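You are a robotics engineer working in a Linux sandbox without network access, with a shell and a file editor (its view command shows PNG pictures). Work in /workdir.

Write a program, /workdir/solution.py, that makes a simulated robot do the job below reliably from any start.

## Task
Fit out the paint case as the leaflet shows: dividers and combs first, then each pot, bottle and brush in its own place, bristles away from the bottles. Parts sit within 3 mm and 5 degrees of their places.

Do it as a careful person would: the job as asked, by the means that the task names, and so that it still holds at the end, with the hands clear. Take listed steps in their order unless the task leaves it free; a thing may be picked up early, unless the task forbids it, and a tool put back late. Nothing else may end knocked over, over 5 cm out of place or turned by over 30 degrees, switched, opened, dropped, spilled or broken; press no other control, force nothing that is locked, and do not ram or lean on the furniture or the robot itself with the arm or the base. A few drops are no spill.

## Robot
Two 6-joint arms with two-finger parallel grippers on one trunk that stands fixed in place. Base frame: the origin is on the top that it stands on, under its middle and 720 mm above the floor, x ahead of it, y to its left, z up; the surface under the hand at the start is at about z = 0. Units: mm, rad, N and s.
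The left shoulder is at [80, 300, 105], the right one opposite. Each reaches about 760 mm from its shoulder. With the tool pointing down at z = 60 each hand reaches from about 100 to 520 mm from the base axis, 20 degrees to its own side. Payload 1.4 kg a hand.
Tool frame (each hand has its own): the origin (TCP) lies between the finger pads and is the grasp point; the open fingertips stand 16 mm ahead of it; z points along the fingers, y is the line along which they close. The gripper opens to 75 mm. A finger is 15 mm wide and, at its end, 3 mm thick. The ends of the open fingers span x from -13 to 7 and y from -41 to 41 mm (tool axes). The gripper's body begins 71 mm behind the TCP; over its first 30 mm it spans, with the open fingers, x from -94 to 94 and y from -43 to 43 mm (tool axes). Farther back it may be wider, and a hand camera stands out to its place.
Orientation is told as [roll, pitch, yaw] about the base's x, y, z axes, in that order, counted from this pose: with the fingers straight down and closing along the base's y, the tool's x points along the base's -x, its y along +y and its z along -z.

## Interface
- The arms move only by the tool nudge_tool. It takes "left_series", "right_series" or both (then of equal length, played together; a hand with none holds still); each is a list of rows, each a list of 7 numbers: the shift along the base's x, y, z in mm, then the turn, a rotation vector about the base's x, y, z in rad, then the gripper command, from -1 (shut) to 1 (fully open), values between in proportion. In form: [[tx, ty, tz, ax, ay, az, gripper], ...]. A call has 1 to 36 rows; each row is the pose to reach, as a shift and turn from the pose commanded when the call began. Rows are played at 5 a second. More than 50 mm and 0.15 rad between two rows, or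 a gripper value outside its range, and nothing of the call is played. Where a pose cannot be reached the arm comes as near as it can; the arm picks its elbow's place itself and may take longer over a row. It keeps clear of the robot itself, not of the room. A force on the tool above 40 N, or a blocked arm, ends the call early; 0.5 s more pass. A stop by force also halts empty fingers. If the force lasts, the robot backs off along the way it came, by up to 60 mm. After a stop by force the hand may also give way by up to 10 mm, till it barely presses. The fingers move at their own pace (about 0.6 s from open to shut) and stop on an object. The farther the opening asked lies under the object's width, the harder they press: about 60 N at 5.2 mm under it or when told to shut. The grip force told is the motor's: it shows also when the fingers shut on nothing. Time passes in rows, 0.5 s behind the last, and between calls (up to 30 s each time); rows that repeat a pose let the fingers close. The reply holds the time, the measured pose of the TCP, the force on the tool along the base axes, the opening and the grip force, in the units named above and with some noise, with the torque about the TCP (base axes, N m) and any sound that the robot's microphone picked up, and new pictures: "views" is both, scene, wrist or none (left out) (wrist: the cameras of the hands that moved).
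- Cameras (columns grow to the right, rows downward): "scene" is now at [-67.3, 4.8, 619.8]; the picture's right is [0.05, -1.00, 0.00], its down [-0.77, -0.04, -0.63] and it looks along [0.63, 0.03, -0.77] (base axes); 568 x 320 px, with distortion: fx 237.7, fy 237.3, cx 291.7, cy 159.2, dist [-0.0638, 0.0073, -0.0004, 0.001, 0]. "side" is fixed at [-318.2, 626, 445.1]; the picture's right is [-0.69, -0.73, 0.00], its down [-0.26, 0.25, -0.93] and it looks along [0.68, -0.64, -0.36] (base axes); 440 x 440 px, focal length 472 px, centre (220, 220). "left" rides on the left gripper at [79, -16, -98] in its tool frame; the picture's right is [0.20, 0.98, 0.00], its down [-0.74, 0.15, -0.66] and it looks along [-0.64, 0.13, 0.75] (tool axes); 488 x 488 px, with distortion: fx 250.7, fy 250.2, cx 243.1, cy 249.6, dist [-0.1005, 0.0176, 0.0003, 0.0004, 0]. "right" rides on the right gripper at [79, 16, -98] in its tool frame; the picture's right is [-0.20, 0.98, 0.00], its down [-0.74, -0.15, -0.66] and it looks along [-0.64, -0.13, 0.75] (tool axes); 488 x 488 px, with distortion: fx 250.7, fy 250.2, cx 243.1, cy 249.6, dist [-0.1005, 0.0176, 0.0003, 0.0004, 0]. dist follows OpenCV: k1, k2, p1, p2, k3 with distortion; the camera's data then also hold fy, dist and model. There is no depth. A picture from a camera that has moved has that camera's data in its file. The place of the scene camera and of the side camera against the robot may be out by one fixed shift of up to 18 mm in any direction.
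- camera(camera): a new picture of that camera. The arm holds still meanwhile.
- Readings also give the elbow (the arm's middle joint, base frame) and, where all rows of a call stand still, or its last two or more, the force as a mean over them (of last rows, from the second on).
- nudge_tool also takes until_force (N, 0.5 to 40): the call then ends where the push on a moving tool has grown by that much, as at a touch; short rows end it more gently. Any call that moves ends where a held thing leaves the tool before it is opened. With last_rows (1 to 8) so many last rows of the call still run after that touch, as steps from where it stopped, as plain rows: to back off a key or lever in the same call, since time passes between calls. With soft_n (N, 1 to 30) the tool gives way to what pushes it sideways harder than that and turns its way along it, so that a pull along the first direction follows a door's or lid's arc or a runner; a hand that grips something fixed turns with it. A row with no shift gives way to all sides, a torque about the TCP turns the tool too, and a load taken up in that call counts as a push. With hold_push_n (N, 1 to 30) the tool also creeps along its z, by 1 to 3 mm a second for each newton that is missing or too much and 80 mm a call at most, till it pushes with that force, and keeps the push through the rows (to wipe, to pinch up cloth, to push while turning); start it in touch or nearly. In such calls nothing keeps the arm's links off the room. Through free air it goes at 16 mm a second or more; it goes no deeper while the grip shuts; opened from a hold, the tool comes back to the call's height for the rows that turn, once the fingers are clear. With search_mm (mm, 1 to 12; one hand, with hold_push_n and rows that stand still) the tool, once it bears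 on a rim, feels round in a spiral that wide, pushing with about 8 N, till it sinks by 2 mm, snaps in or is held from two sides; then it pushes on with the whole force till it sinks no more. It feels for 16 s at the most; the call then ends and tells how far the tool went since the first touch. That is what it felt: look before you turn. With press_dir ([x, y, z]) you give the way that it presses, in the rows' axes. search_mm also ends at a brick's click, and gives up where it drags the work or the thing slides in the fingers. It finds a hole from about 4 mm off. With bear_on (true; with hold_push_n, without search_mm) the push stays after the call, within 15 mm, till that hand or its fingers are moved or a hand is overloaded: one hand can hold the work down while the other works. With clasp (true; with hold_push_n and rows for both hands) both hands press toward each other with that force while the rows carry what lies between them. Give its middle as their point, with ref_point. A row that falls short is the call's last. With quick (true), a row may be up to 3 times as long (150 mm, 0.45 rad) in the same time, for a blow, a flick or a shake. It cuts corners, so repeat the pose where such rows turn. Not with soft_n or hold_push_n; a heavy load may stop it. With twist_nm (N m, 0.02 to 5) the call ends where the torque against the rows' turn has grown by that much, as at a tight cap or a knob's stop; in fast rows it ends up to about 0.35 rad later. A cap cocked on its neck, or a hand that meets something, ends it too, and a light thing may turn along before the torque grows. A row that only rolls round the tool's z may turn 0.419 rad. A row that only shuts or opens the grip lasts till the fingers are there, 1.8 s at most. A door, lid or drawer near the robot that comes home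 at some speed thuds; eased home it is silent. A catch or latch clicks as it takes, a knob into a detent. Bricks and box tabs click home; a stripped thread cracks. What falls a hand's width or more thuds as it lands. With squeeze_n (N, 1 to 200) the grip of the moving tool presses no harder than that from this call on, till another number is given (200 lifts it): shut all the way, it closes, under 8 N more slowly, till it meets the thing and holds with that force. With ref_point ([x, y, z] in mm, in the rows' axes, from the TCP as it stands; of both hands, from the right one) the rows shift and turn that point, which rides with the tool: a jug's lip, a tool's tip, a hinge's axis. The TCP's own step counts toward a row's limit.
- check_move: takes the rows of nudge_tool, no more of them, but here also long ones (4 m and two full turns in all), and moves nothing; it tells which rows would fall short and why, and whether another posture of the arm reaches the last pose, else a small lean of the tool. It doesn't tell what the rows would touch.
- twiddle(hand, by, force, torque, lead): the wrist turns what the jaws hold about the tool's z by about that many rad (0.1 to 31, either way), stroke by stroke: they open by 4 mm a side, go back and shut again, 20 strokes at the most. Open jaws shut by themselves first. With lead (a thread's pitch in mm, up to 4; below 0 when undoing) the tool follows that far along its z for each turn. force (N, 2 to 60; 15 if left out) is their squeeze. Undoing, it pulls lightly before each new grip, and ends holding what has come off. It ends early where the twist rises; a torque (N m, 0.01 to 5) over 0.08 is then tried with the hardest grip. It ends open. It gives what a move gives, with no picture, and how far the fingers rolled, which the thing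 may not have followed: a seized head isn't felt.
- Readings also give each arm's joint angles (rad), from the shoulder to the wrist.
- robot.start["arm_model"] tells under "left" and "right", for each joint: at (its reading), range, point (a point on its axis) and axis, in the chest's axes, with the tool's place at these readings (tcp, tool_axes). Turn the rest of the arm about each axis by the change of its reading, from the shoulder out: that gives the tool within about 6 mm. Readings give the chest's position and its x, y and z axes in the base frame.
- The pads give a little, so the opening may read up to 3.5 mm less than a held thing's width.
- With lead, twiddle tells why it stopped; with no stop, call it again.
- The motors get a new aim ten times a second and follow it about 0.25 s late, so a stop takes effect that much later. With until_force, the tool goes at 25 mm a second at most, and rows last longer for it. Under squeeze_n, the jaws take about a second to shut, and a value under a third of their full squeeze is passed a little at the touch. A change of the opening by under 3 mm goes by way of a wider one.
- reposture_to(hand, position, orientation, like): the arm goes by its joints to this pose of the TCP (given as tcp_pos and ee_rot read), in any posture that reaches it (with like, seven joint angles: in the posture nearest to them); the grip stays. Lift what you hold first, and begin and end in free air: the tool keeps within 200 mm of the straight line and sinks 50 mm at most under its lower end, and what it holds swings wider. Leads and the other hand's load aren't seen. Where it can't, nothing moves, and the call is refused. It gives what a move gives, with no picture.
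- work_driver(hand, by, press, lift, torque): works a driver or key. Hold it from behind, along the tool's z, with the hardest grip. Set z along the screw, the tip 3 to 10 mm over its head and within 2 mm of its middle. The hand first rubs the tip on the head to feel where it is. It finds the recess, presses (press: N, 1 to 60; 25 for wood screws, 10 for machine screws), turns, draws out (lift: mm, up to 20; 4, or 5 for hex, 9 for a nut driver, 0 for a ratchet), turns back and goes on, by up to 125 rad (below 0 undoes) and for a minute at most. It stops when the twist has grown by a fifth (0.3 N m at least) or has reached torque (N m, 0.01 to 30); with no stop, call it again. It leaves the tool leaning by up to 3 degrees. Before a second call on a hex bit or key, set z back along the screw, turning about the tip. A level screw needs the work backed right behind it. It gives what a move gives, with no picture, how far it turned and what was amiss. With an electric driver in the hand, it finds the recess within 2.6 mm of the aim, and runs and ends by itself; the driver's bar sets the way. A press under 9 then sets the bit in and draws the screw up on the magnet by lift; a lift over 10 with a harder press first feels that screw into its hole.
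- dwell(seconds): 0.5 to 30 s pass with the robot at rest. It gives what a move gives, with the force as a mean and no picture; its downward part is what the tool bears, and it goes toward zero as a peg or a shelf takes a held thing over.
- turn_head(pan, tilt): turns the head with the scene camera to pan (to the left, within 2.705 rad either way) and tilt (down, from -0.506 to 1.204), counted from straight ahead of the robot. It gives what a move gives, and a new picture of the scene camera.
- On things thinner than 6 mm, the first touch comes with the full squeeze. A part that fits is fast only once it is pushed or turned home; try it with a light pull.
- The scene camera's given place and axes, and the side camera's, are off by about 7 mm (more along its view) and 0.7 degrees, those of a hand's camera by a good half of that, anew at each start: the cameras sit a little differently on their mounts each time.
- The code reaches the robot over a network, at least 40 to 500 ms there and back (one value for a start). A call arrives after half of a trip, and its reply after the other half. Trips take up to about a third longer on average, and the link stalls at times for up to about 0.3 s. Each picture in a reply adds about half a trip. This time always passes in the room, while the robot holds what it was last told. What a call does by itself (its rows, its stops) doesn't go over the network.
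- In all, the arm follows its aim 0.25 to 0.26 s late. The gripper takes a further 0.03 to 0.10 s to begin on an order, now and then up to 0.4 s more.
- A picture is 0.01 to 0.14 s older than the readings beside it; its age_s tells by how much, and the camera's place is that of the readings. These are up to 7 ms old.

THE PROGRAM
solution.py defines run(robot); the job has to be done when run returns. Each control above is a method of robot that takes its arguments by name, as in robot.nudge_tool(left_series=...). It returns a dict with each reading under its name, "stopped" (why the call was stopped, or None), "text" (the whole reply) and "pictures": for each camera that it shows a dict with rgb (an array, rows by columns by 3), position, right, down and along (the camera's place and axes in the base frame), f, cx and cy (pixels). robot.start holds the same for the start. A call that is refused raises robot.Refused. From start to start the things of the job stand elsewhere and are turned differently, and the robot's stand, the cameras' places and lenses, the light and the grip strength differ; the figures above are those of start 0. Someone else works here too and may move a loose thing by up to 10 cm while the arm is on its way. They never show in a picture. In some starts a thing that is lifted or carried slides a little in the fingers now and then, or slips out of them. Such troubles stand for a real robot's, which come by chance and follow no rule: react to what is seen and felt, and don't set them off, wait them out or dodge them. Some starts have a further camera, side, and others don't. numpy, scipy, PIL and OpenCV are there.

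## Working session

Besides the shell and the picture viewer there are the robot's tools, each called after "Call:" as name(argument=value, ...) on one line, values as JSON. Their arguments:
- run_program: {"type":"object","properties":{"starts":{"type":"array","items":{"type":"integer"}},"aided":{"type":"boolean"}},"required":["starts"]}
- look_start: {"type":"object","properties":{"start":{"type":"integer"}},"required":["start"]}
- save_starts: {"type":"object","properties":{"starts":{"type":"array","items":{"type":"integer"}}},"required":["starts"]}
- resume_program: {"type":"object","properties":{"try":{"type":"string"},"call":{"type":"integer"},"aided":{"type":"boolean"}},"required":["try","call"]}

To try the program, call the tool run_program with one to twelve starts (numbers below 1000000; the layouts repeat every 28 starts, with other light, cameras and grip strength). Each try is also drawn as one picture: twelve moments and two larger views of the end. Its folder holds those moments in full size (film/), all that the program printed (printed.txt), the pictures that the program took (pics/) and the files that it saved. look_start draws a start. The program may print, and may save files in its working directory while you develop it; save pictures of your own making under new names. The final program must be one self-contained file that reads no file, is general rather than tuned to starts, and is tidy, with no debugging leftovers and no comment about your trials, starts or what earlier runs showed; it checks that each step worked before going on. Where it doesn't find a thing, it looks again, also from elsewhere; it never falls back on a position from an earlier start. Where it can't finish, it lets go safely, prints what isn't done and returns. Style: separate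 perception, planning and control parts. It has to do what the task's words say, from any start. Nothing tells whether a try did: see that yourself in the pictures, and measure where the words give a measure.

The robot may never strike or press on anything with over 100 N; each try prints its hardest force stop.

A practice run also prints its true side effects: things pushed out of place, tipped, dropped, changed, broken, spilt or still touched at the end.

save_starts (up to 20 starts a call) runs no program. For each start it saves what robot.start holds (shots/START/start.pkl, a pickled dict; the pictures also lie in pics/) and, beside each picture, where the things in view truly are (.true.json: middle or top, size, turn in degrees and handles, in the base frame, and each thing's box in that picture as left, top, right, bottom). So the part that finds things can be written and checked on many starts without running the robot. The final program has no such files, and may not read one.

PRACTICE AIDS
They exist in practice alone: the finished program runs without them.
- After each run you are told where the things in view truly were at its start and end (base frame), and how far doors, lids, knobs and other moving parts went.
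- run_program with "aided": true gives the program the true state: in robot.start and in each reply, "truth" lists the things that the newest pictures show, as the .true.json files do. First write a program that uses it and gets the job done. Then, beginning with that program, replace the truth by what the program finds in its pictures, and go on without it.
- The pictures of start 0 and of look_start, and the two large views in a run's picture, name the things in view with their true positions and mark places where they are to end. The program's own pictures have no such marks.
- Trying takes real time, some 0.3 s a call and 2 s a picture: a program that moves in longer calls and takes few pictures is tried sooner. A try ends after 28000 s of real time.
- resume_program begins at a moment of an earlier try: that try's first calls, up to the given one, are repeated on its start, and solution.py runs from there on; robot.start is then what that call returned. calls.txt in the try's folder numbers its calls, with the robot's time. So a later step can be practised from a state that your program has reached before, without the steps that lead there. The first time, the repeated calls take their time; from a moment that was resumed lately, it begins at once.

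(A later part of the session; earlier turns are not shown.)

```bash
cd /workdir && cat src/80*
```

```text
# =============================================================================
# The job
# =============================================================================

# How well the poses of things are known: deviations along and about their own axes.
ROUGHLY = (10, 10, 3, 0.01, 0.01, 0.08)
IN_HAND = (6, 0.3, 7, 0.005, 0.12, 0.006)
IN_SLOT = (3, 1, 1, 0.08, 0.01, 0.02)
IN_PLACE = (2, 2, 3, 0.03, 0.03, 0.02)
NEAR_PLACE = (6, 6, 10, 0.12, 0.08, 0.08)
SEATED = (2.5, 2.5, 0.25, 0.002, 0.002, 0.006)
ATTEMPTS = 7
GOOD, TOLERABLE = 1.5, 2.2  # mm from the place; a degree of tilt counts as 0.7 mm


def nearest(poses, pose):
    return min(poses, key=lambda other: norm(difference(other, pose) * (1, 1, 1, 100, 100, 100)))


def misfit(error):
    return max(norm(error[:3]), 0.7 * np.degrees(norm(error[3:])))


class Job:
    def __init__(self, robot):
        self.robot, self.world = robot, World()
        self.arms = [Arm(robot, hand) for hand in HANDS]
        self.arms[0].other, self.arms[1].other = self.arms[::-1]

    # ---- getting about

    def load_of(self, arm):
        return next(iter(self.world.contents(arm)), None)

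    def move(self, arm, q):
        """Takes an arm to a posture by a clear way. Only one arm is out over the table at a time."""
        if q is not PARKED:
            self.park(arm.other)
        load = self.load_of(arm)
        route = plan_route(Room(self.world, arm, arm.opening, load, load and load.seat), q)
        if route is None:
            raise Trouble(f"there is no clear way for the {arm.hand} arm")
        arm.travel(route)

    def park(self, arm):
        if norm(arm.q - PARKED) < 0.2:
            return
        if self.world.case.known:
            self.move(arm, PARKED)
        else:
            arm.travel([np.r_[q, TUCKED[1:]] for q in (arm.q[0], -1.6)] + [PARKED])

    def withdraw(self, arm):
        """Takes a hand, with what it still holds, up and out of the work."""
        load = self.load_of(arm)
        if load and arm.width < load.width - 3.6:
            self.note_drop(load)
        elif load:
            height = RIM + 15 - apply(load.pose, load.bulk)[:, 2].min()
            if height > 0:
                arm.work(raised(arm.pose, height), pace=6)
        if not self.load_of(arm) and arm.pose[2, 3] < 110:
            arm.open_to(max(arm.opening, 20))
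            arm.back_off(LOOK_BACK)

    def note_drop(self, part):
        """A part that has left the fingers is likeliest in its place, where it came from, or under the hand."""
        print(f"The {part.name} slipped out of the fingers.")
        below = levelled(part.pose, part.rest)
        for holder, seat in ((self.world.case, part.place), part.origin, (None, below)):
            part.holder, part.seat, part.sure = holder, seat, False
            if norm(difference(part.pose, below)[:2]) < 25:
                break

    # ---- getting to know the table and the arms

    def survey(self):
        """Looks for the missing things with the head's camera, with the arms out of its sight."""
        for arm in self.arms:
            self.park(arm)
        for pan, tilt in ((0, 1.0), (0.5, 0.95), (-0.5, 0.95)):
            if self.world.missing():
                picture = self.robot.turn_head(pan=pan, tilt=tilt)["pictures"]["scene"]
                view = View(picture, camera_pose(picture))
                for shape in (TRUNK, *(arm_shape(arm.q, arm.hand) for arm in self.arms)):
                    view.cover(shape, SAME)
                self.world.survey(view)

    def views_of(self, points, count, distance=220):
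        """Views of some points from well above, from the free hand that is best placed."""
        arms = [arm for arm in self.arms if not self.load_of(arm)]
        arm = min(arms, key=lambda arm: abs(norm(points.mean(0) - arm.base) - 300) + 20 * min(1, -arm.q[0]))
        for q in viewpoints(self.world, arm, points, count, distance):
            arm.opening = FULL_OPENING
            self.move(arm, q)
            yield arm.look()

    def sweep(self):
        """Looks for the missing things with the hands' cameras, patch by patch."""
        right, left = self.world.area[1]
        for y in sorted(np.arange(right + 120, left, 190), key=abs):
            for x in (150, 400):
                if self.world.missing():
                    for view in self.views_of(grid(*(np.linspace(*about(middle, 200), 4) for middle in (x, y)), [10]), 1):
                        self.world.survey(view, close=True)

    def calibrate(self, arm, doubt):
        world, case = self.world, self.world.case
        for _ in range(3):
            shots, sightings = [], []
            for q in viewpoints(world, arm, apply(case.pose, CASE.edge_points[::20]), 6, 230):
                self.move(arm, q)
                shots.append((arm.picture(), arm.q))
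            arm.calibration.mount = mount = fit_mount([picture for picture, _ in shots], FULL_OPENING, arm.hand)
            for picture, q in shots:
                tool = arm.calibration.tool(q)
                view = View(picture, tool @ mount, [(gripper_shape(FULL_OPENING), tool)])
                sighting = locate(view, CASE, case.pose, (20, 20, 15, 0.05, 0.05, 0.05))
                if sighting.edges > 0.7:
                    sightings.append((q, inverse(view.pose) @ sighting.pose))
            if len(sightings) >= 4:
                pose, misfits = arm.calibration.learn(sightings, case.pose, doubt)
                note("calibrated", arm.hand, len(sightings), misfits, arm.calibration.offsets * 57, difference(case.pose, pose)[[0, 1, 5]])
                if misfits.max() < 5:
                    world.correct(pose)
                    case.sure = True
                    return
            self.park(arm)
            arm.calibration, doubt = Calibration(arm.hand), (15, 15, 0.02)
            case.seat = None
            self.survey()
            if not case.known:
                break
        raise Trouble(f"the {arm.hand} hand's camera doesn't find the case")

    def prepare(self):
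        """Finds the case, learns the arms' errors on it, and sees all other things from close by."""
        world = self.world
        for search in (self.survey, self.survey, self.sweep):
            if not world.case.known:
                search()
        if not world.case.known:
            raise Trouble("the case is nowhere to be seen")
        if not world.leaflet.known:
            world.leaflet.put(planar(*world.case.pose[:2, 3]) @ planar(115, -30))
        first, second = self.arms if world.case.pose[1, 3] > 0 else self.arms[::-1]
        self.calibrate(second, (15, 15, 0.02))
        self.calibrate(first, (2, 2, 0.005))
        checkpoint("calibrated")
        others = [thing for thing in world.standing() if thing not in (world.case, world.leaflet)]
        for thing in sorted(others, key=lambda thing: norm(thing.pose[:3, 3] - first.base) if thing.known else np.inf):
            try:
                self.find(thing)
            except Trouble as trouble:
                print(f"For now, {trouble}.")

    # ---- looking

    def sight(self, view, thing, doubt, widely=False):
        """Finds a thing that stands on the table, with what it holds, in a view from a hand."""
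        world = self.world
        shape, fixed = world.assembly(thing), view.blinds
        view.blinds = fixed + world.solids(other for other in world.things
                                           if thing in (other, other.holder) or not (other.holder or other).sure)
        sighting = locate(view, shape, levelled(thing.pose, thing.rest), doubt)
        if widely or not convincing(sighting):
            area = [about(middle, 300) for middle in thing.pose[:2, 3]]
            sighting = best_of([sighting, hunt(view, shape, thing.rest, thing.turns, area)])
        view.blinds = fixed
        if convincing(sighting):
            thing.put(nearest(turned(thing, [sighting.pose]), thing.pose))
        return convincing(sighting)

    def locate_held(self, view, part, pose, doubt):
        """The sighting of a part in its holder."""
        fixed, holder = view.blinds, part.holder
        view.blinds = fixed + [(self.world.assembly(holder, part), holder.pose)]
        sighting = locate(view, part.shape, pose, doubt)
        view.blinds = fixed
        return sighting

    def sight_held_by(self, view, part):
        """Finds a part in its holder, whose pose the view has just shown."""
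        for doubt in (IN_PLACE if part.holder is self.world.case else IN_SLOT, NEAR_PLACE):
            sighting = self.locate_held(view, part, part.pose, doubt)
            if convincing(sighting):
                part.put(sighting.pose, part.holder)
                return True
        return False

    def sight_in_hand(self, view, part):
        """Finds the part between the fingers, where it may have slid. The colours behind it would mislead."""
        sighting = locate(view, part.shape, part.pose, IN_HAND, tint=0)
        if sighting.pose is not None and misfit(difference(part.pose, sighting.pose)) > 4:
            again = [locate(view, part.shape, pose, IN_HAND, tint=0) for pose in (part.pose, sighting.pose)]
            sighting = max([sighting, *again], key=lambda sighting: sighting.edges)
        if sighting.edges > 0.6:
            part.put(sighting.pose, part.holder)
        return sighting.edges > 0.6

    def look_over(self, thing):
        """Looks from well above for a thing near where it should be."""
        world = self.world
        corners = np.vstack(world.assembly(thing).corner_sets)
        for view in self.views_of(apply(thing.pose, corners[thinned(len(corners), 40)]), 3):
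            held = thing.holder and self.sight(view, thing.holder, ROUGHLY) and self.sight_held_by(view, thing)
            if held or self.sight(view, thing, ROUGHLY, widely=True):
                if thing is world.brush_rack:
                    world.sort_brushes(view)
                thing.sure = True
                return True
        return False

    def find(self, thing):
        """Makes sure of a thing: looks for it near where it should be, and then all over the table."""
        before, thing.sure = (thing.holder, thing.seat), False
        if thing.known and self.look_over(thing):
            return
        for search in (self.survey, self.survey, self.sweep):
            self.world.forget(thing)
            search()
            if thing.known and self.look_over(thing):
                return
        thing.holder, thing.seat = before
        self.world.decoys.clear()
        raise Trouble(f"the {thing.name} is nowhere to be seen")

    # ---- picking up and setting down

    def face(self, part):
        """Brings a hand before the part and sees it from there. Gives the plan for its move."""
        world = self.world
        for _ in range(5):
            for thing in (part.holder, part):
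                if thing and not thing.sure:
                    self.find(thing)
            base = part.holder or part
            plan = MovePlanner(world, self.arms, part).best()
            note("plan", part.name, plan.arm and plan.arm.hand, plan.cost, plan.relay, plan.arm and difference(SAME, plan.grip @ frame(rotation=POINTING_DOWN)))
            if plan.arm is None:
                base.sure = False
                raise Trouble(f"the {part.name} is out of reach")
            arm = plan.arm
            arm.opening = part.width + 2 * FINGER_GAP
            self.move(arm, arm.joints(backed_off(plan.source @ plan.grip, LOOK_BACK)))
            view = arm.look()
            if not self.sight(view, base, ROUGHLY):
                base.sure = False
            elif part.holder and not self.sight_held_by(view, part):
                part.sure = False
            else:
                source = nearest(turned(part, [part.pose]), plan.source)
                if norm(difference(source, plan.source) * (1, 1, 1, 50, 50, 50)) < 14:
                    return plan._replace(source=source)
        raise Trouble(f"the {part.name} can't be made out")

    def pick(self, part):
        plan = self.face(part)
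        arm, tool = plan.arm, plan.source @ plan.grip
        if apply(tool, FINGER_BULK[1])[:, 2].min() - apply(part.pose, part.bulk)[:, 2].min() < 2.5 and not part.holder:
            arm.settle(backed_off(tool, 45), raised(tool, 6))
            arm.lower(tool)
        else:
            arm.settle(backed_off(tool, 45), tool)
        note("at grip", difference(tool, arm.pose) * DEG)
        arm.open_to(0)
        note("width", arm.width, difference(tool, arm.pose) * DEG)
        if not -3.6 < arm.width - part.width < 2:
            arm.open_to(max(part.width, arm.width) + 2 * FINGER_GAP)
            raise Trouble(f"the {part.name} wasn't gripped")
        seat = inverse(arm.pose) @ plan.source
        part.origin, part.grip = (part.holder, part.seat), plan.grip
        part.holder, part.seat = arm, frame(seat[:3, 3] - (apply(seat, plan.grip[:3, 3]) @ Y) * Y, plan.grip[:3, :3].T)
        if not plan.relay:
            part.place = nearest(turned(part, [part.place]), inverse(self.world.case.pose) @ plan.target)
        arm.glide(raised(arm.pose, LIFT))
        return plan

    def let_go(self, part, pose, holder):
        arm = part.holder
        arm.open_to(part.width + 2 * 5)
        part.put(pose, holder)
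        arm.back_off(LOOK_BACK)

    def set_down(self, part, pose):
        """Stands a held part on the table."""
        if pose is None:
            raise Trouble(f"there is no room to set the {part.name} down")
        arm = part.holder
        self.move(arm, arm.joints(raised(pose @ inverse(part.seat), LIFT)))
        self.sight_in_hand(arm.look(), part)
        tool = pose @ inverse(part.seat)
        arm.settle(raised(tool, 8), within=(4, 4, 4))
        arm.lower(tool, most=17)
        self.let_go(part, levelled(part.pose, part.rest), None)

    # ---- fitting

    def holding(self, part, pose):
        """The tool's pose that gives the held part a pose in the case."""
        return self.world.case.pose @ pose @ inverse(part.seat)

    def line_up(self, part):
        """Holds the part over its place, and sees both in one picture."""
        arm, case, height = part.holder, self.world.case, 0
        for _ in range(4):
            hover = raised(over(part, part.place), height)
            expected = self.holding(part, hover)
            self.move(arm, arm.joints(expected))
            view = arm.look()
            in_hand, case.sure = self.sight_in_hand(view, part), self.sight(view, case, ROUGHLY)
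            if not (in_hand and case.sure):
                height = 30 - height
            elif norm(difference(expected, self.holding(part, hover))[:3]) < 10:
                return
        raise Trouble(f"the {part.name} can't be lined up with its place")

    def follow(self, part):
        """Sees whether a long part has turned in the fingers, as it does without force where an end is blocked."""
        view, case, seat = part.holder.look(), self.world.case, part.seat
        view.blinds.append((CASE, case.pose))
        if self.sight_in_hand(view, part) and norm(rotvec(part.seat @ inverse(seat))) < 0.02:
            part.seat = seat

    def insert(self, part):
        arm, case = part.holder, self.world.case
        first, *steps = way_in(part, part.place, side_of(arm, case.pose @ part.place))
        start, aside = first.poses[0], planar(*part.trim)
        arm.settle(*(self.holding(part, aside @ pose) for pose in (raised(start, 10), start)), within=(1.3, 1.3, 3), tries=4)
        note("  over", apply(inverse(case.pose) @ part.pose, first.mark) - apply(start, first.mark))
        for step in steps:
            goal = step.poses[-1]
            for shift in (SAME, *step.shifts):
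                poses = step.poses if shift is SAME else (start, *step.poses)
                arm.work(*(self.holding(part, shift @ aside @ pose) for pose in poses))
                if part.kind == "long":
                    self.follow(part)
                miss = apply(inverse(case.pose) @ part.pose, step.mark) - apply(goal, step.mark)
                note("  step", [s is step for s in steps].index(True), miss, "slack", step.slack, difference(case.pose @ goal, part.pose)[3:] * 57)
                if miss[2] < step.slack:
                    start, aside = goal, between(SAME, shift, 0.6) @ aside
                    break
            else:
                raise Trouble(f"the {part.name} doesn't go in")
        home = self.holding(part, planar(*part.trim) @ part.place if part.loose else aside @ part.place)
        if part.loose:
            arm.settle(raised(home, 1.2), within=(0.9, 1.1, 3) if part.round else (4, 0.7, 3.5), tries=7)
        else:
            arm.lower(home)
        height = arm.pose[2, 3] - home[2, 3]
        note("  home", height, difference(case.pose @ part.place, part.pose) * DEG)
        if height > 6:
            raise Trouble(f"the {part.name} sticks")

    # ---- checking

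    def measure(self, view, part):
        """The motion from a part's place to where a view of the case shows it, or None."""
        case = self.world.case
        if not self.sight_held_by(view, part):
            return None
        middle = frame(part.shape.middle)
        error = difference(part.place @ middle, part.seat @ middle)
        if part.loose and abs(error[2]) < 4 and misfit(error) < 7:
            seated = self.locate_held(view, part, case.pose @ part.place, SEATED)
            if seated.edges > 0.5:
                error = difference(part.place @ middle, inverse(case.pose) @ seated.pose @ middle)
        note("  measured", part.name, error * DEG)
        return error

    def view_from_aside(self, arm):
        """A view from a hand that has just let go, from beside where it stands."""
        room, aside = Room(self.world, arm, arm.opening), np.sign(CAMERA_MOUNT[arm.hand][1, 3])
        for shift in (45 * aside, -75 * aside):
            q = arm.calibration.joints(arm.pose @ frame((0, shift, -10)))
            if strain(q) < np.inf and room.at(q) > 12:
                self.move(arm, q)
                break
        return arm.look()

    def inspect(self, part, views=()):
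        """Sees whether a part sits in its place. While that is in doubt, more views are taken."""
        case, errors = self.world.case, []
        part.fitted = False
        for view in itertools.chain(views, self.views_of(apply(case.pose @ part.place, part.bulk), 3, 170)):
            error = self.measure(view, part) if self.sight(view, case, ROUGHLY) else None
            if error is not None:
                errors.append(error)
                if misfit(np.median(errors, 0)) < GOOD or len(errors) == 3:
                    break
        if not errors:
            part.sure = False
            raise Trouble(f"the {part.name} doesn't show in its place")
        error = np.median(errors, 0)
        note("inspected", part.name, error * DEG)
        if misfit(error) > TOLERABLE:
            if part.loose and misfit(error) < 6:
                part.trim = np.clip(part.trim - 0.4 * error[:2] * (part.round, 1), -3, 3)
            raise Trouble(f"the {part.name} isn't in its place")
        part.seat, part.fitted = part.place, True

    def review(self):
        """Looks over the whole case, and once more at each part that may have been disturbed."""
        case = self.world.case
        errors = {part: [] for part in self.world.parts if part.fitted and part.loose}
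        for view in self.views_of(apply(case.pose, CASE.edge_points[::20]), 2, 200):
            for part in errors if self.sight(view, case, ROUGHLY) else ():
                error, part.seat = self.measure(view, part), part.place
                errors[part] += [] if error is None else [error]
        return [part for part, seen in errors.items() if not seen or misfit(np.mean(seen, 0)) > TOLERABLE]

    # ---- the order of work

    def attempt(self, part):
        """One try at fitting a part, from wherever it is."""
        world = self.world
        if not world.case.sure:
            self.find(world.case)
        if part.holder is world.case and part.fitted:
            return self.inspect(part)
        for _ in range(3):
            if part.holder not in self.arms:
                places = world.free_places(part)
                part.place = nearest(places, part.place) if part.holder is world.case else places[0]
                plan = self.pick(part)
                if plan.relay:
                    self.set_down(part, plan.target)
        arm = part.holder
        if arm not in self.arms:
            raise Trouble(f"the {part.name} can't be brought within reach of its place")
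        self.line_up(part)
        checkpoint("lined up " + part.name)
        self.insert(part)
        self.let_go(part, world.case.pose @ part.place, world.case)
        self.inspect(part, [self.view_from_aside(arm)])

    def recover(self, regrip):
        """Clears up after a failed try: the hands come out of the work, and may set down what they hold."""
        for arm in self.arms:
            arm.snags.append(arm.q)
            self.withdraw(arm)
        for part in self.world.parts:
            if part.holder in self.arms and regrip:
                self.set_down(part, plan_setting_down(self.world, part))

    def fit(self, part):
        """Fits a part, in several tries if need be. Some of the later ones begin with a new grip."""
        for count in range(ATTEMPTS):
            try:
                if count:
                    self.recover(regrip=count in (3, 5))
                self.attempt(part)
                break
            except Trouble as trouble:
                print(f"Try {count + 1}: {trouble}.")
                note("TROUBLE", part.name, trouble)
        else:
            part.fitted = False
            self.recover(regrip=True)
        for arm in self.arms:
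            arm.snags.clear()
        checkpoint("done " + part.name)

    def work(self):
        """Goes through the leaflet's steps. A step is only begun when the one before is complete."""
        for kinds in (["long"], ["short", "comb"], ["pot", "bottle", "brush"]):
            parts = [part for part in self.world.parts if part.kind in kinds]
            for part in parts * 2:
                if not part.fitted:
                    self.fit(part)
            if not all(part.fitted for part in parts):
                return
        for part in self.review():
            self.fit(part)

    def finish(self):
        """Sets down what is still held, takes the hands clear, and tells how things stand."""
        for step in (lambda: self.recover(regrip=True), *(lambda arm=arm: self.park(arm) for arm in self.arms)):
            try:
                step()
            except Trouble as trouble:
                print(f"At the end, {trouble}.")
        undone = [part.name for part in self.world.parts if not part.fitted]
        print(f"Not done: {', '.join(undone)}." if undone else "The paint case is fitted out.")
```

```bash
cd /workdir && cat src/40* src/45*
```

```text
# =============================================================================
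# Perception: pictures
# =============================================================================

# Hue (degrees), saturation and brightness ranges, with the table as grey of brightness 1.
COLOURS = {
    "red wood": ((9, 28), (0.15, 0.8), (0.35, 3.0)),
    "pale wood": ((25, 50), (0.18, 0.62), (0.45, 3.0)),
    "wood": ((16, 45), (0.2, 0.7), (0.5, 3.0)),
    "dark wood": ((-8, 34), (0.11, 0.75), (0.12, 0.9)),
    "red": ((-16, 10), (0.28, 1.1), (0.25, 3.0)),
    "orange": ((17, 35), (0.4, 1.1), (0.5, 3.0)),
    "yellow": ((40, 66), (0.32, 1.1), (0.4, 3.0)),
    "green": ((85, 165), (0.18, 1.1), (0.2, 3.0)),
    "blue": ((205, 245), (0.26, 1.1), (0.25, 3.0)),
    "purple": ((258, 305), (0.2, 1.1), (0.25, 3.0)),
    "oil": ((32, 52), (0.33, 1.1), (0.45, 3.0)),
    "brown": ((-8, 34), (0.11, 1.1), (0.08, 0.9)),
    "black": (None, (-0.1, 0.3), (0.01, 0.66)),
    "white": (None, (-0.1, 0.24), (1.22, 9.0)),
    "grey": (None, (-0.1, 0.11), (0.62, 1.3)),
}
TABLE = grid(np.arange(0, 620, 12), np.arange(-700, 850, 12), [0])
LEVELS = 4
DIRECTIONS = 12


class View:
    """A picture, its camera, and the shapes (shape, pose) that stand in front of what is looked for."""

    def __init__(self, picture, pose, blinds=()):
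        self.rgb, self.pose, self.blinds = picture["rgb"], pose, list(blinds)
        self.focal = np.array([picture["f"], picture.get("fy", picture["f"])])
        self.centre = np.array([picture["cx"], picture["cy"]])
        self.distortion = np.array(picture.get("dist", np.zeros(5)), float)
        self.size = np.array(self.rgb.shape[1::-1])
        self.tone = cv2.GaussianBlur(self.rgb.astype(np.float32) + 8, (0, 0), 0.6)
        self.free = np.ones((1, *self.rgb.shape[:2]), np.uint8)
        self.maps = {}

    def cover(self, shape, pose):
        """Rules out the pixels of a shape that is accounted for."""
        for corners in shape.corner_sets:
            pixels = self.project(apply(pose, (corners[:, None] + corners[::3]).reshape(-1, 3) / 2))
            pixels = np.vstack([pixels, self.project(apply(pose, corners))])
            if np.abs(pixels).max() < 1e4:
                outline = cv2.convexHull(np.rint(pixels).astype(np.int32))
                cv2.fillConvexPoly(self.free[0], outline, 0)
                cv2.polylines(self.free[0], [outline], True, 0, 2)

    @property
    def eye(self):
        return self.pose[:3, 3]

    def project(self, points):
        """Pixels of points; those outside the lens's field land far off the picture."""
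        local = (points - self.eye) @ self.pose[:3, :3]
        depth = np.maximum(local[..., 2], 1e-3)
        x, y = local[..., 0] / depth, local[..., 1] / depth
        square = np.minimum(x * x + y * y, 3.5)
        k1, k2, p1, p2 = self.distortion[:4]
        gain = 1 + k1 * square + k2 * square * square
        near = square < 3.5
        bent = np.stack([x * gain + near * (2 * p1 * x * y + p2 * (square + 2 * x * x)),
                         y * gain + near * (2 * p2 * x * y + p1 * (square + 2 * y * y))], -1)
        return np.clip(bent * self.focal + self.centre, -1e4, 1e4)

    def contains(self, pixels, border=3):
        return ((pixels > border) & (pixels < self.size - 1 - border)).all(-1)

    def sees(self, points):
        pixels = self.project(points)
        seen = self.contains(pixels) & (look_up(self.free, pixels) > 0)
        for shape, pose in self.blinds:
            back = inverse(pose)
            seen[seen] = ~shape.hides(apply(back, self.eye), apply(back, points[seen]), 2.0)
        return seen

    def normals(self, points, directions):
        """Pixels of edge points, the edges' normals there, and their length in pixels per mm."""
        pixels = self.project(points)
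        along = (self.project(points + 0.05 * directions) - pixels) / 0.05
        return pixels, unit(along)[..., ::-1] * (1, -1), norm(along)

    def hsv(self):
        """Hue, saturation and brightness, balanced on the table's grey as it is lit around each pixel."""
        if "hsv" not in self.maps:
            smooth = cv2.GaussianBlur(self.rgb.astype(np.float32) + 1, (0, 0), 0.5)
            pixels = self.project(TABLE[self.sees(TABLE)])
            grey = look_up(smooth[None], pixels)
            plain = grey.min(1) > 0.8 * grey.max(1)
            pixels, grey = pixels[plain], grey[plain]
            if len(grey) < 40:
                light = np.float32(125)
            else:
                cast = np.median(grey / grey.mean(1)[:, None], 0)
                light = (lighting(pixels, grey.mean(1), self.size)[..., None] * cast).astype(np.float32)
            self.maps["hsv"] = cv2.split(cv2.cvtColor(smooth / light, cv2.COLOR_RGB2HSV))
        return self.maps["hsv"]

    def colour(self, name, level=0):
        """How well each pixel has the colour, from 0 to 1; each level halves the sharpness."""
        if (name, level) not in self.maps:
            if level:
                match = cv2.GaussianBlur(self.colour(name, level - 1)[0], (0, 0), 0.9 * 2 ** (level - 1))
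            else:
                (hue, saturation, value), (hues, saturations, values) = self.hsv(), COLOURS[name]
                match = within(saturation, saturations, 0.1) * within(np.log(value), np.log(values), 0.25)
                if hues:
                    match *= within((hue + 40) % 360 - 40, hues, 6)
            self.maps[name, level] = match.astype(np.float32)[None]
        return self.maps[name, level]

    def edges(self, level=0):
        """For each direction, how clearly each pixel shows an edge across it, from 0 to 1."""
        if level not in self.maps:
            if level:
                wider = np.ones((2 ** (level - 1) + 1 | 1,) * 2)
                maps = [cv2.blur(cv2.dilate(layer, wider), (2 ** level + 1,) * 2) for layer in self.edges(level - 1)]
            else:
                gx, gy = (cv2.Sobel(np.sqrt(self.tone), -1, *order) * 2 for order in ((1, 0), (0, 1)))
                xx, xy, yy = (gx * gx).mean(2), (gx * gy).mean(2), (gy * gy).mean(2)
                maps = []
                for c, s in circle(2 * DIRECTIONS)[:DIRECTIONS, :2].astype(np.float32):
                    across = np.maximum(xx * c * c + 2 * xy * c * s + yy * s * s, 0)
                    clear = np.maximum(np.sqrt(across) - 1.5 * np.sqrt(np.maximum(xx + yy - across, 0)) - 0.5, 0)
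                    maps.append(cv2.GaussianBlur(clear / (clear + 4), (0, 0), 0.8))
            self.maps[level] = np.array(maps)
        return self.maps[level]


def lighting(pixels, brightness, size):
    """A smooth brightness over the whole picture that fits most of the samples."""
    def terms(at):
        x, y = (2 * at / size - 1).T
        return np.c_[np.ones(len(x)), x, y, x * x, x * y, y * y]

    known, level = terms(pixels), np.log(brightness / np.median(brightness))
    fitted, stiffness = np.zeros(6), np.diag([0, 1, 1, 2, 2, 2])
    for _ in range(8):
        trust = 1 / (1 + ((level - known @ fitted) / 0.15) ** 2) ** 2
        fitted = np.linalg.solve((known.T * trust) @ known + stiffness, (known.T * trust) @ level)
    coarse = terms(grid(*[np.linspace(0, side, 24) for side in size])) @ fitted
    coarse = np.clip(coarse, *np.percentile(known @ fitted, (1, 99))).reshape(24, 24).T
    return cv2.resize(np.exp(coarse), tuple(size)) * np.median(brightness)


def within(values, span, softness):
    return np.clip(0.5 + np.minimum(values - span[0], span[1] - values) / softness, 0, 1)


def look_up(maps, pixels, layers=0):
    cells = np.clip(np.rint(pixels).astype(int), 0, np.array(maps.shape[2:0:-1]) - 1)
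    return maps[layers, cells[..., 1], cells[..., 0]]


def sample(image, pixels):
    """The image at pixels given as rows x columns x 2."""
    return cv2.remap(image, pixels.astype(np.float32), None, cv2.INTER_LINEAR, borderMode=cv2.BORDER_REPLICATE)


def find_edges(image, pixels, normals, reach, rising=False):
    """Offset along each normal of the likeliest edge, and its strength (0 where there is none).

    With rising, only edges that get brighter along the normal count.
    """
    step = 0.5 if reach <= 4 else 1.0
    offsets = np.arange(-reach - 2 * step, reach + 2.1 * step, step)
    line = pixels[:, None] + offsets[:, None] * normals[:, None]
    along = normals[:, None, ::-1] * (1, -1)
    profile = np.mean([sample(image, line + shift * along) for shift in (-1.5, 0, 1.5)], 0)
    slope = (profile[:, 2:] - profile[:, :-2]) * 4 / step / np.sqrt(profile.mean(1, keepdims=True))
    strength = np.sqrt((slope ** 2).mean(2))
    before, middle, after = strength[:, :-2], strength[:, 1:-1], strength[:, 2:]
    peak = (middle >= before) & (middle > after) & (middle > 1.5)
    if rising:
        peak &= slope[:, 1:-1].sum(2) > 0
    merit = peak * middle / (middle + 5) * np.exp(-0.5 * (offsets[2:-2] / (0.7 * reach)) ** 2)
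    best = np.arange(len(pixels)), merit.argmax(1)
    a, b, c, found = before[best], middle[best], after[best], peak[best]
    return offsets[2:-2][best[1]] + found * step * 0.5 * (a - c) / np.minimum(a - 2 * b + c, -1e-6), b * found


# =============================================================================
# Perception: fitting shapes to pictures
# =============================================================================

Sighting = collections.namedtuple("Sighting", "pose edges colour score shown")
NOTHING = Sighting(None, 0.0, 0.0, 0.0, 0.0)


def thinned(count, most):
    return RANDOM.permutation(count)[:most]


def visible_edges(view, shape, pose):
    """The shape's edge points and directions, in its own frame, that the view should show."""
    points, directions = shape.edges(apply(inverse(pose), view.eye))
    placed = apply(pose, points)
    length = view.normals(placed, directions @ pose[:3, :3].T)[2]
    keep = view.sees(placed) & (length * norm(placed - view.eye) > 0.2 * view.focal[0])
    return points[keep], directions[keep]


class Pattern:
    """What a view should show of a shape near a pose: edges, coloured points, and points just outside."""

    def __init__(self, view, shape, pose, most=120):
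        self.view, self.pose, self.pivot = view, pose, shape.middle
        eye = apply(inverse(pose), view.eye)
        points, directions = visible_edges(view, shape, pose)
        beside = unit(np.cross(directions, points - eye)) * max(4, 2.5 * norm(shape.middle - eye) / view.focal[0])
        outside = np.vstack([points + beside, points - beside])
        outside = outside[~shape.hides(eye, 3 * outside - 2 * eye, 1.5) & view.sees(apply(pose, outside))]
        self.outside = outside[thinned(len(outside), most // 2)]
        kept = thinned(len(points), most)
        self.points, self.directions = points[kept], directions[kept]
        facing = {name: own[~shape.hides(eye, own)] for name, own in shape.paint.items()}
        seen = {name: own[view.sees(apply(pose, own))] for name, own in facing.items()}
        total = sum(map(len, seen.values()))
        self.shown = total / max(1, sum(map(len, facing.values())))
        self.paint = {name: (len(own) / total, own[thinned(len(own), most // 2)])
                      for name, own in seen.items() if len(own)}
        self.enough = len(points) >= 12 and len(outside) > 0

    def score(self, motions, level):
        """Agreement of edges, of colours, and of the table around, for each motion of the shape in its own frame."""
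        view = self.view
        turns = (self.pose[:3, :3] @ Rotation.from_rotvec(motions[:, 3:]).as_matrix()).transpose(0, 2, 1)
        origins = apply(self.pose, motions[:, None, :3] + self.pivot)

        def pixels(points):
            return view.project((points - self.pivot) @ turns + origins)

        def share(maps, at, layers=0):
            return (look_up(maps, at, layers) * view.contains(at, 0)).mean(1)

        at = pixels(self.points)
        along = pixels(self.points + 0.1 * self.directions) - at
        layers = np.rint(np.arctan2(-along[..., 0], along[..., 1]) / np.pi * DIRECTIONS).astype(int) % DIRECTIONS
        around, colour = pixels(self.outside), np.zeros(len(motions))
        for name, (weight, points) in self.paint.items():
            maps = view.colour(name, level)
            colour += weight * (share(maps, pixels(points)) - 0.5 * share(maps, around))
        return share(view.edges(level), at, layers), colour, 0.3 * share(view.colour("grey", level), around)


def search(view, shape, pose, doubt, tint, modes=6):
    """The likeliest few motions (own frame) of a shape whose pose is known to within doubt, best first."""
    pattern = Pattern(view, shape, pose)
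    if not pattern.enough:
        return []
    pixels_per_mm = view.focal[0] / np.median(norm(apply(pose, pattern.points) - view.eye))
    lever = np.r_[np.ones(3), np.full(3, 0.6 * shape.radius)]
    blur = (doubt * lever).max() * pixels_per_mm

    def merit(steps, step):
        level = int(np.clip(np.log2(max(step * blur, 1) / 1.5), 0, LEVELS - 1))
        return (1, tint, tint) @ np.array(pattern.score(steps * doubt, level)) - 0.008 * (steps ** 2).sum(1)

    steps = 1.2 * RANDOM.normal(size=(int(np.clip(blur * 80, 200, 1500)), 6))
    steps, best = steps[np.argsort(-merit(steps, 0.3))], []
    while len(steps) and len(best) < modes:
        best.append(steps[0])
        steps = steps[norm((steps - steps[0]) * doubt * lever) * pixels_per_mm > max(0.5 * blur, 3)]
    best, step = np.array(best), 0.45
    while True:
        stride = np.minimum(step * blur / pixels_per_mm / (doubt * lever), 0.6)
        tries = best[:, None] + stride * RANDOM.normal(size=(len(best), 90, 6)) * np.linspace(0, 1.2, 90)[:, None]
        merits = merit(tries.reshape(-1, 6), step).reshape(len(best), -1)
        order = np.argsort(-merits.max(1))[:max(2, len(best) - 1)]
        best, step = tries[np.arange(len(best)), merits.argmax(1)][order], step * 0.6
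        if step * blur < 0.6:
            return best[:2] * doubt


def edge_step(view, placed, directions, reach, basis, rising=False):
    """How edge points move across the picture with a twist in the basis, how far they should, and their weights."""
    pixels, normals, _ = view.normals(placed, directions)
    offsets, strength = find_edges(view.tone, pixels, normals, reach, rising)
    slope = np.stack([((view.project(placed + 0.01 * axis) - pixels) * normals).sum(1) / 0.01
                      for axis in basis[:3, :3].T], 1)
    rates = np.c_[slope, np.cross(apply(inverse(basis), placed), slope)]
    return rates, offsets, strength / (strength + 5) * view.contains(pixels)


def robust_step(rates, offsets, weights, motion, doubt, reach):
    """The change of a motion that fits the edges, with the motion's size held by its doubt."""
    step = np.zeros(len(motion))
    for scale in (0.7, 0.4, 0.3, 0.3):
        trust = weights / (1 + ((offsets - rates @ step) / max(0.6, reach * scale)) ** 2) ** 2
        step = np.linalg.solve((rates.T * trust) @ rates + np.diag(doubt ** -2.0),
                               (rates.T * trust) @ offsets - motion / doubt ** 2)
    return step


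def fit(view, shape, pose, doubt, tint, motion):
    """Draws the shape's edges onto the picture's, beginning with a motion from the pose."""
    for reaches in ((4, 3, 3), (2.5, 2, 2, 1.5)):
        points, directions = visible_edges(view, shape, pose @ twist(motion, shape.middle))
        if len(points) < 12:
            return NOTHING
        for reach in reaches:
            now = pose @ twist(motion, shape.middle)
            basis = frame(apply(now, shape.middle), pose[:3, :3])
            rates, offsets, weights = edge_step(view, apply(now, points), directions @ now[:3, :3].T, reach, basis)
            motion = motion + robust_step(rates, offsets, weights, motion, doubt, reach)
    now = pose @ twist(motion, shape.middle)
    pattern = Pattern(view, shape, now, 400)
    if not pattern.enough:
        return NOTHING
    clear, colour, alone = np.ravel(pattern.score(np.zeros((1, 6)), 0))
    edges = np.mean((weights > 0) & (np.abs(offsets) < 1))
    score = clear + 0.5 * edges + tint * (colour + alone - 0.7 * (1 - pattern.shown))
    return Sighting(now, edges, colour, score - 0.008 * ((motion / doubt) ** 2).sum(), pattern.shown)


def locate(view, shape, pose, doubt, tint=1.0):
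    """The best sighting of a shape near a pose.

    doubt holds the six deviations in the shape's own frame; tint is how much colours count beside edges.
    """
    doubt = np.asarray(doubt, float)
    motions = [np.zeros(6), *search(view, shape, pose, doubt, tint)]
    return best_of([fit(view, shape, pose, doubt, tint, motion) for motion in motions])


def best_of(sightings):
    return max([NOTHING, *sightings], key=lambda sighting: sighting.score)


def hunches(view, shape, height, turns, area, count=16):
    """Poses on the table, within an area ((x0, x1), (y0, y1)), where the shape's colour has its footprint."""
    cell = 4.0
    colour = max(shape.paint, key=lambda name: len(shape.paint[name]))
    painted = shape.paint[colour]
    middle, tall = (painted.min(0) + painted.max(0)) / 2, np.ptp(painted[:, 2])
    xs, ys = (np.arange(*span, cell) for span in area)
    points = grid(xs, ys, [height + middle[2]])
    pixels, seen = view.project(points).reshape(len(xs), len(ys), 2), view.sees(points).reshape(len(xs), len(ys))
    match = seen * sample(view.colour(colour)[0], pixels)
    grey = np.where(seen, sample(view.colour("grey")[0], pixels), np.float32(0.5))
    smear = 10 + 0.4 * tall
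    reach = int((norm(np.ptp(painted[:, :2], axis=0)) / 2 + smear + 14) / cell)
    around = grid(*[np.arange(-reach, reach + 1) * cell] * 2)
    footprint = cKDTree((painted - middle)[:, :2])
    yaws = np.arange(0, np.pi, np.clip(12 / shape.radius, 0.08, 0.3)) if turns <= 2 else np.zeros(1)
    scores = []
    for yaw in yaws:
        beyond = footprint.query(around @ rot(yaw * Z)[:2, :2])[0].reshape(2 * reach + 1, -1)
        inner, outer = (mask / mask.sum() for mask in (beyond < 7, (beyond > smear) & (beyond < smear + 14)))
        filled = cv2.filter2D(match, -1, inner - 0.5 * outer, borderType=cv2.BORDER_CONSTANT)
        scores.append(filled * np.maximum(0.1 + cv2.filter2D(grey, -1, outer - 0.4 * inner), 0.02))
    scores, found = np.array(scores), []
    least = max(0.02, 0.2 * scores.max())
    while len(found) < count and scores.max() > least:
        k, i, j = np.unravel_index(scores.argmax(), scores.shape)
        found.append((xs[i], ys[j], yaws[k]))
        near = np.hypot(xs[:, None] - xs[i], ys - ys[j]) < max(25, 0.4 * shape.radius)
        scores[np.abs(np.sin(yaws - yaws[k])) < 0.45] *= ~near
    return [planar(x, y, yaw + flip, height) @ planar(*-middle[:2])
            for x, y, yaw in found for flip in ((0, np.pi) if turns == 1 else (0,))]


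def hunt(view, shape, height, turns, area):
    """The best sighting of a shape that stands anywhere in an area of the table."""
    doubt = np.array([7, 7, 3, 0.008, 0.008, 0.1 if turns <= 2 else 0.001])

    def promise(pose):
        pattern = Pattern(view, shape, pose, 50)
        if not pattern.enough:
            return 0.0
        return sum(pattern.score(RANDOM.normal(size=(300, 6)) * doubt, 1)).max() + 0.7 * pattern.shown

    poses = sorted(hunches(view, shape, height, turns, area), key=promise, reverse=True)
    return best_of([locate(view, shape, pose, doubt) for pose in poses[:4]])
```

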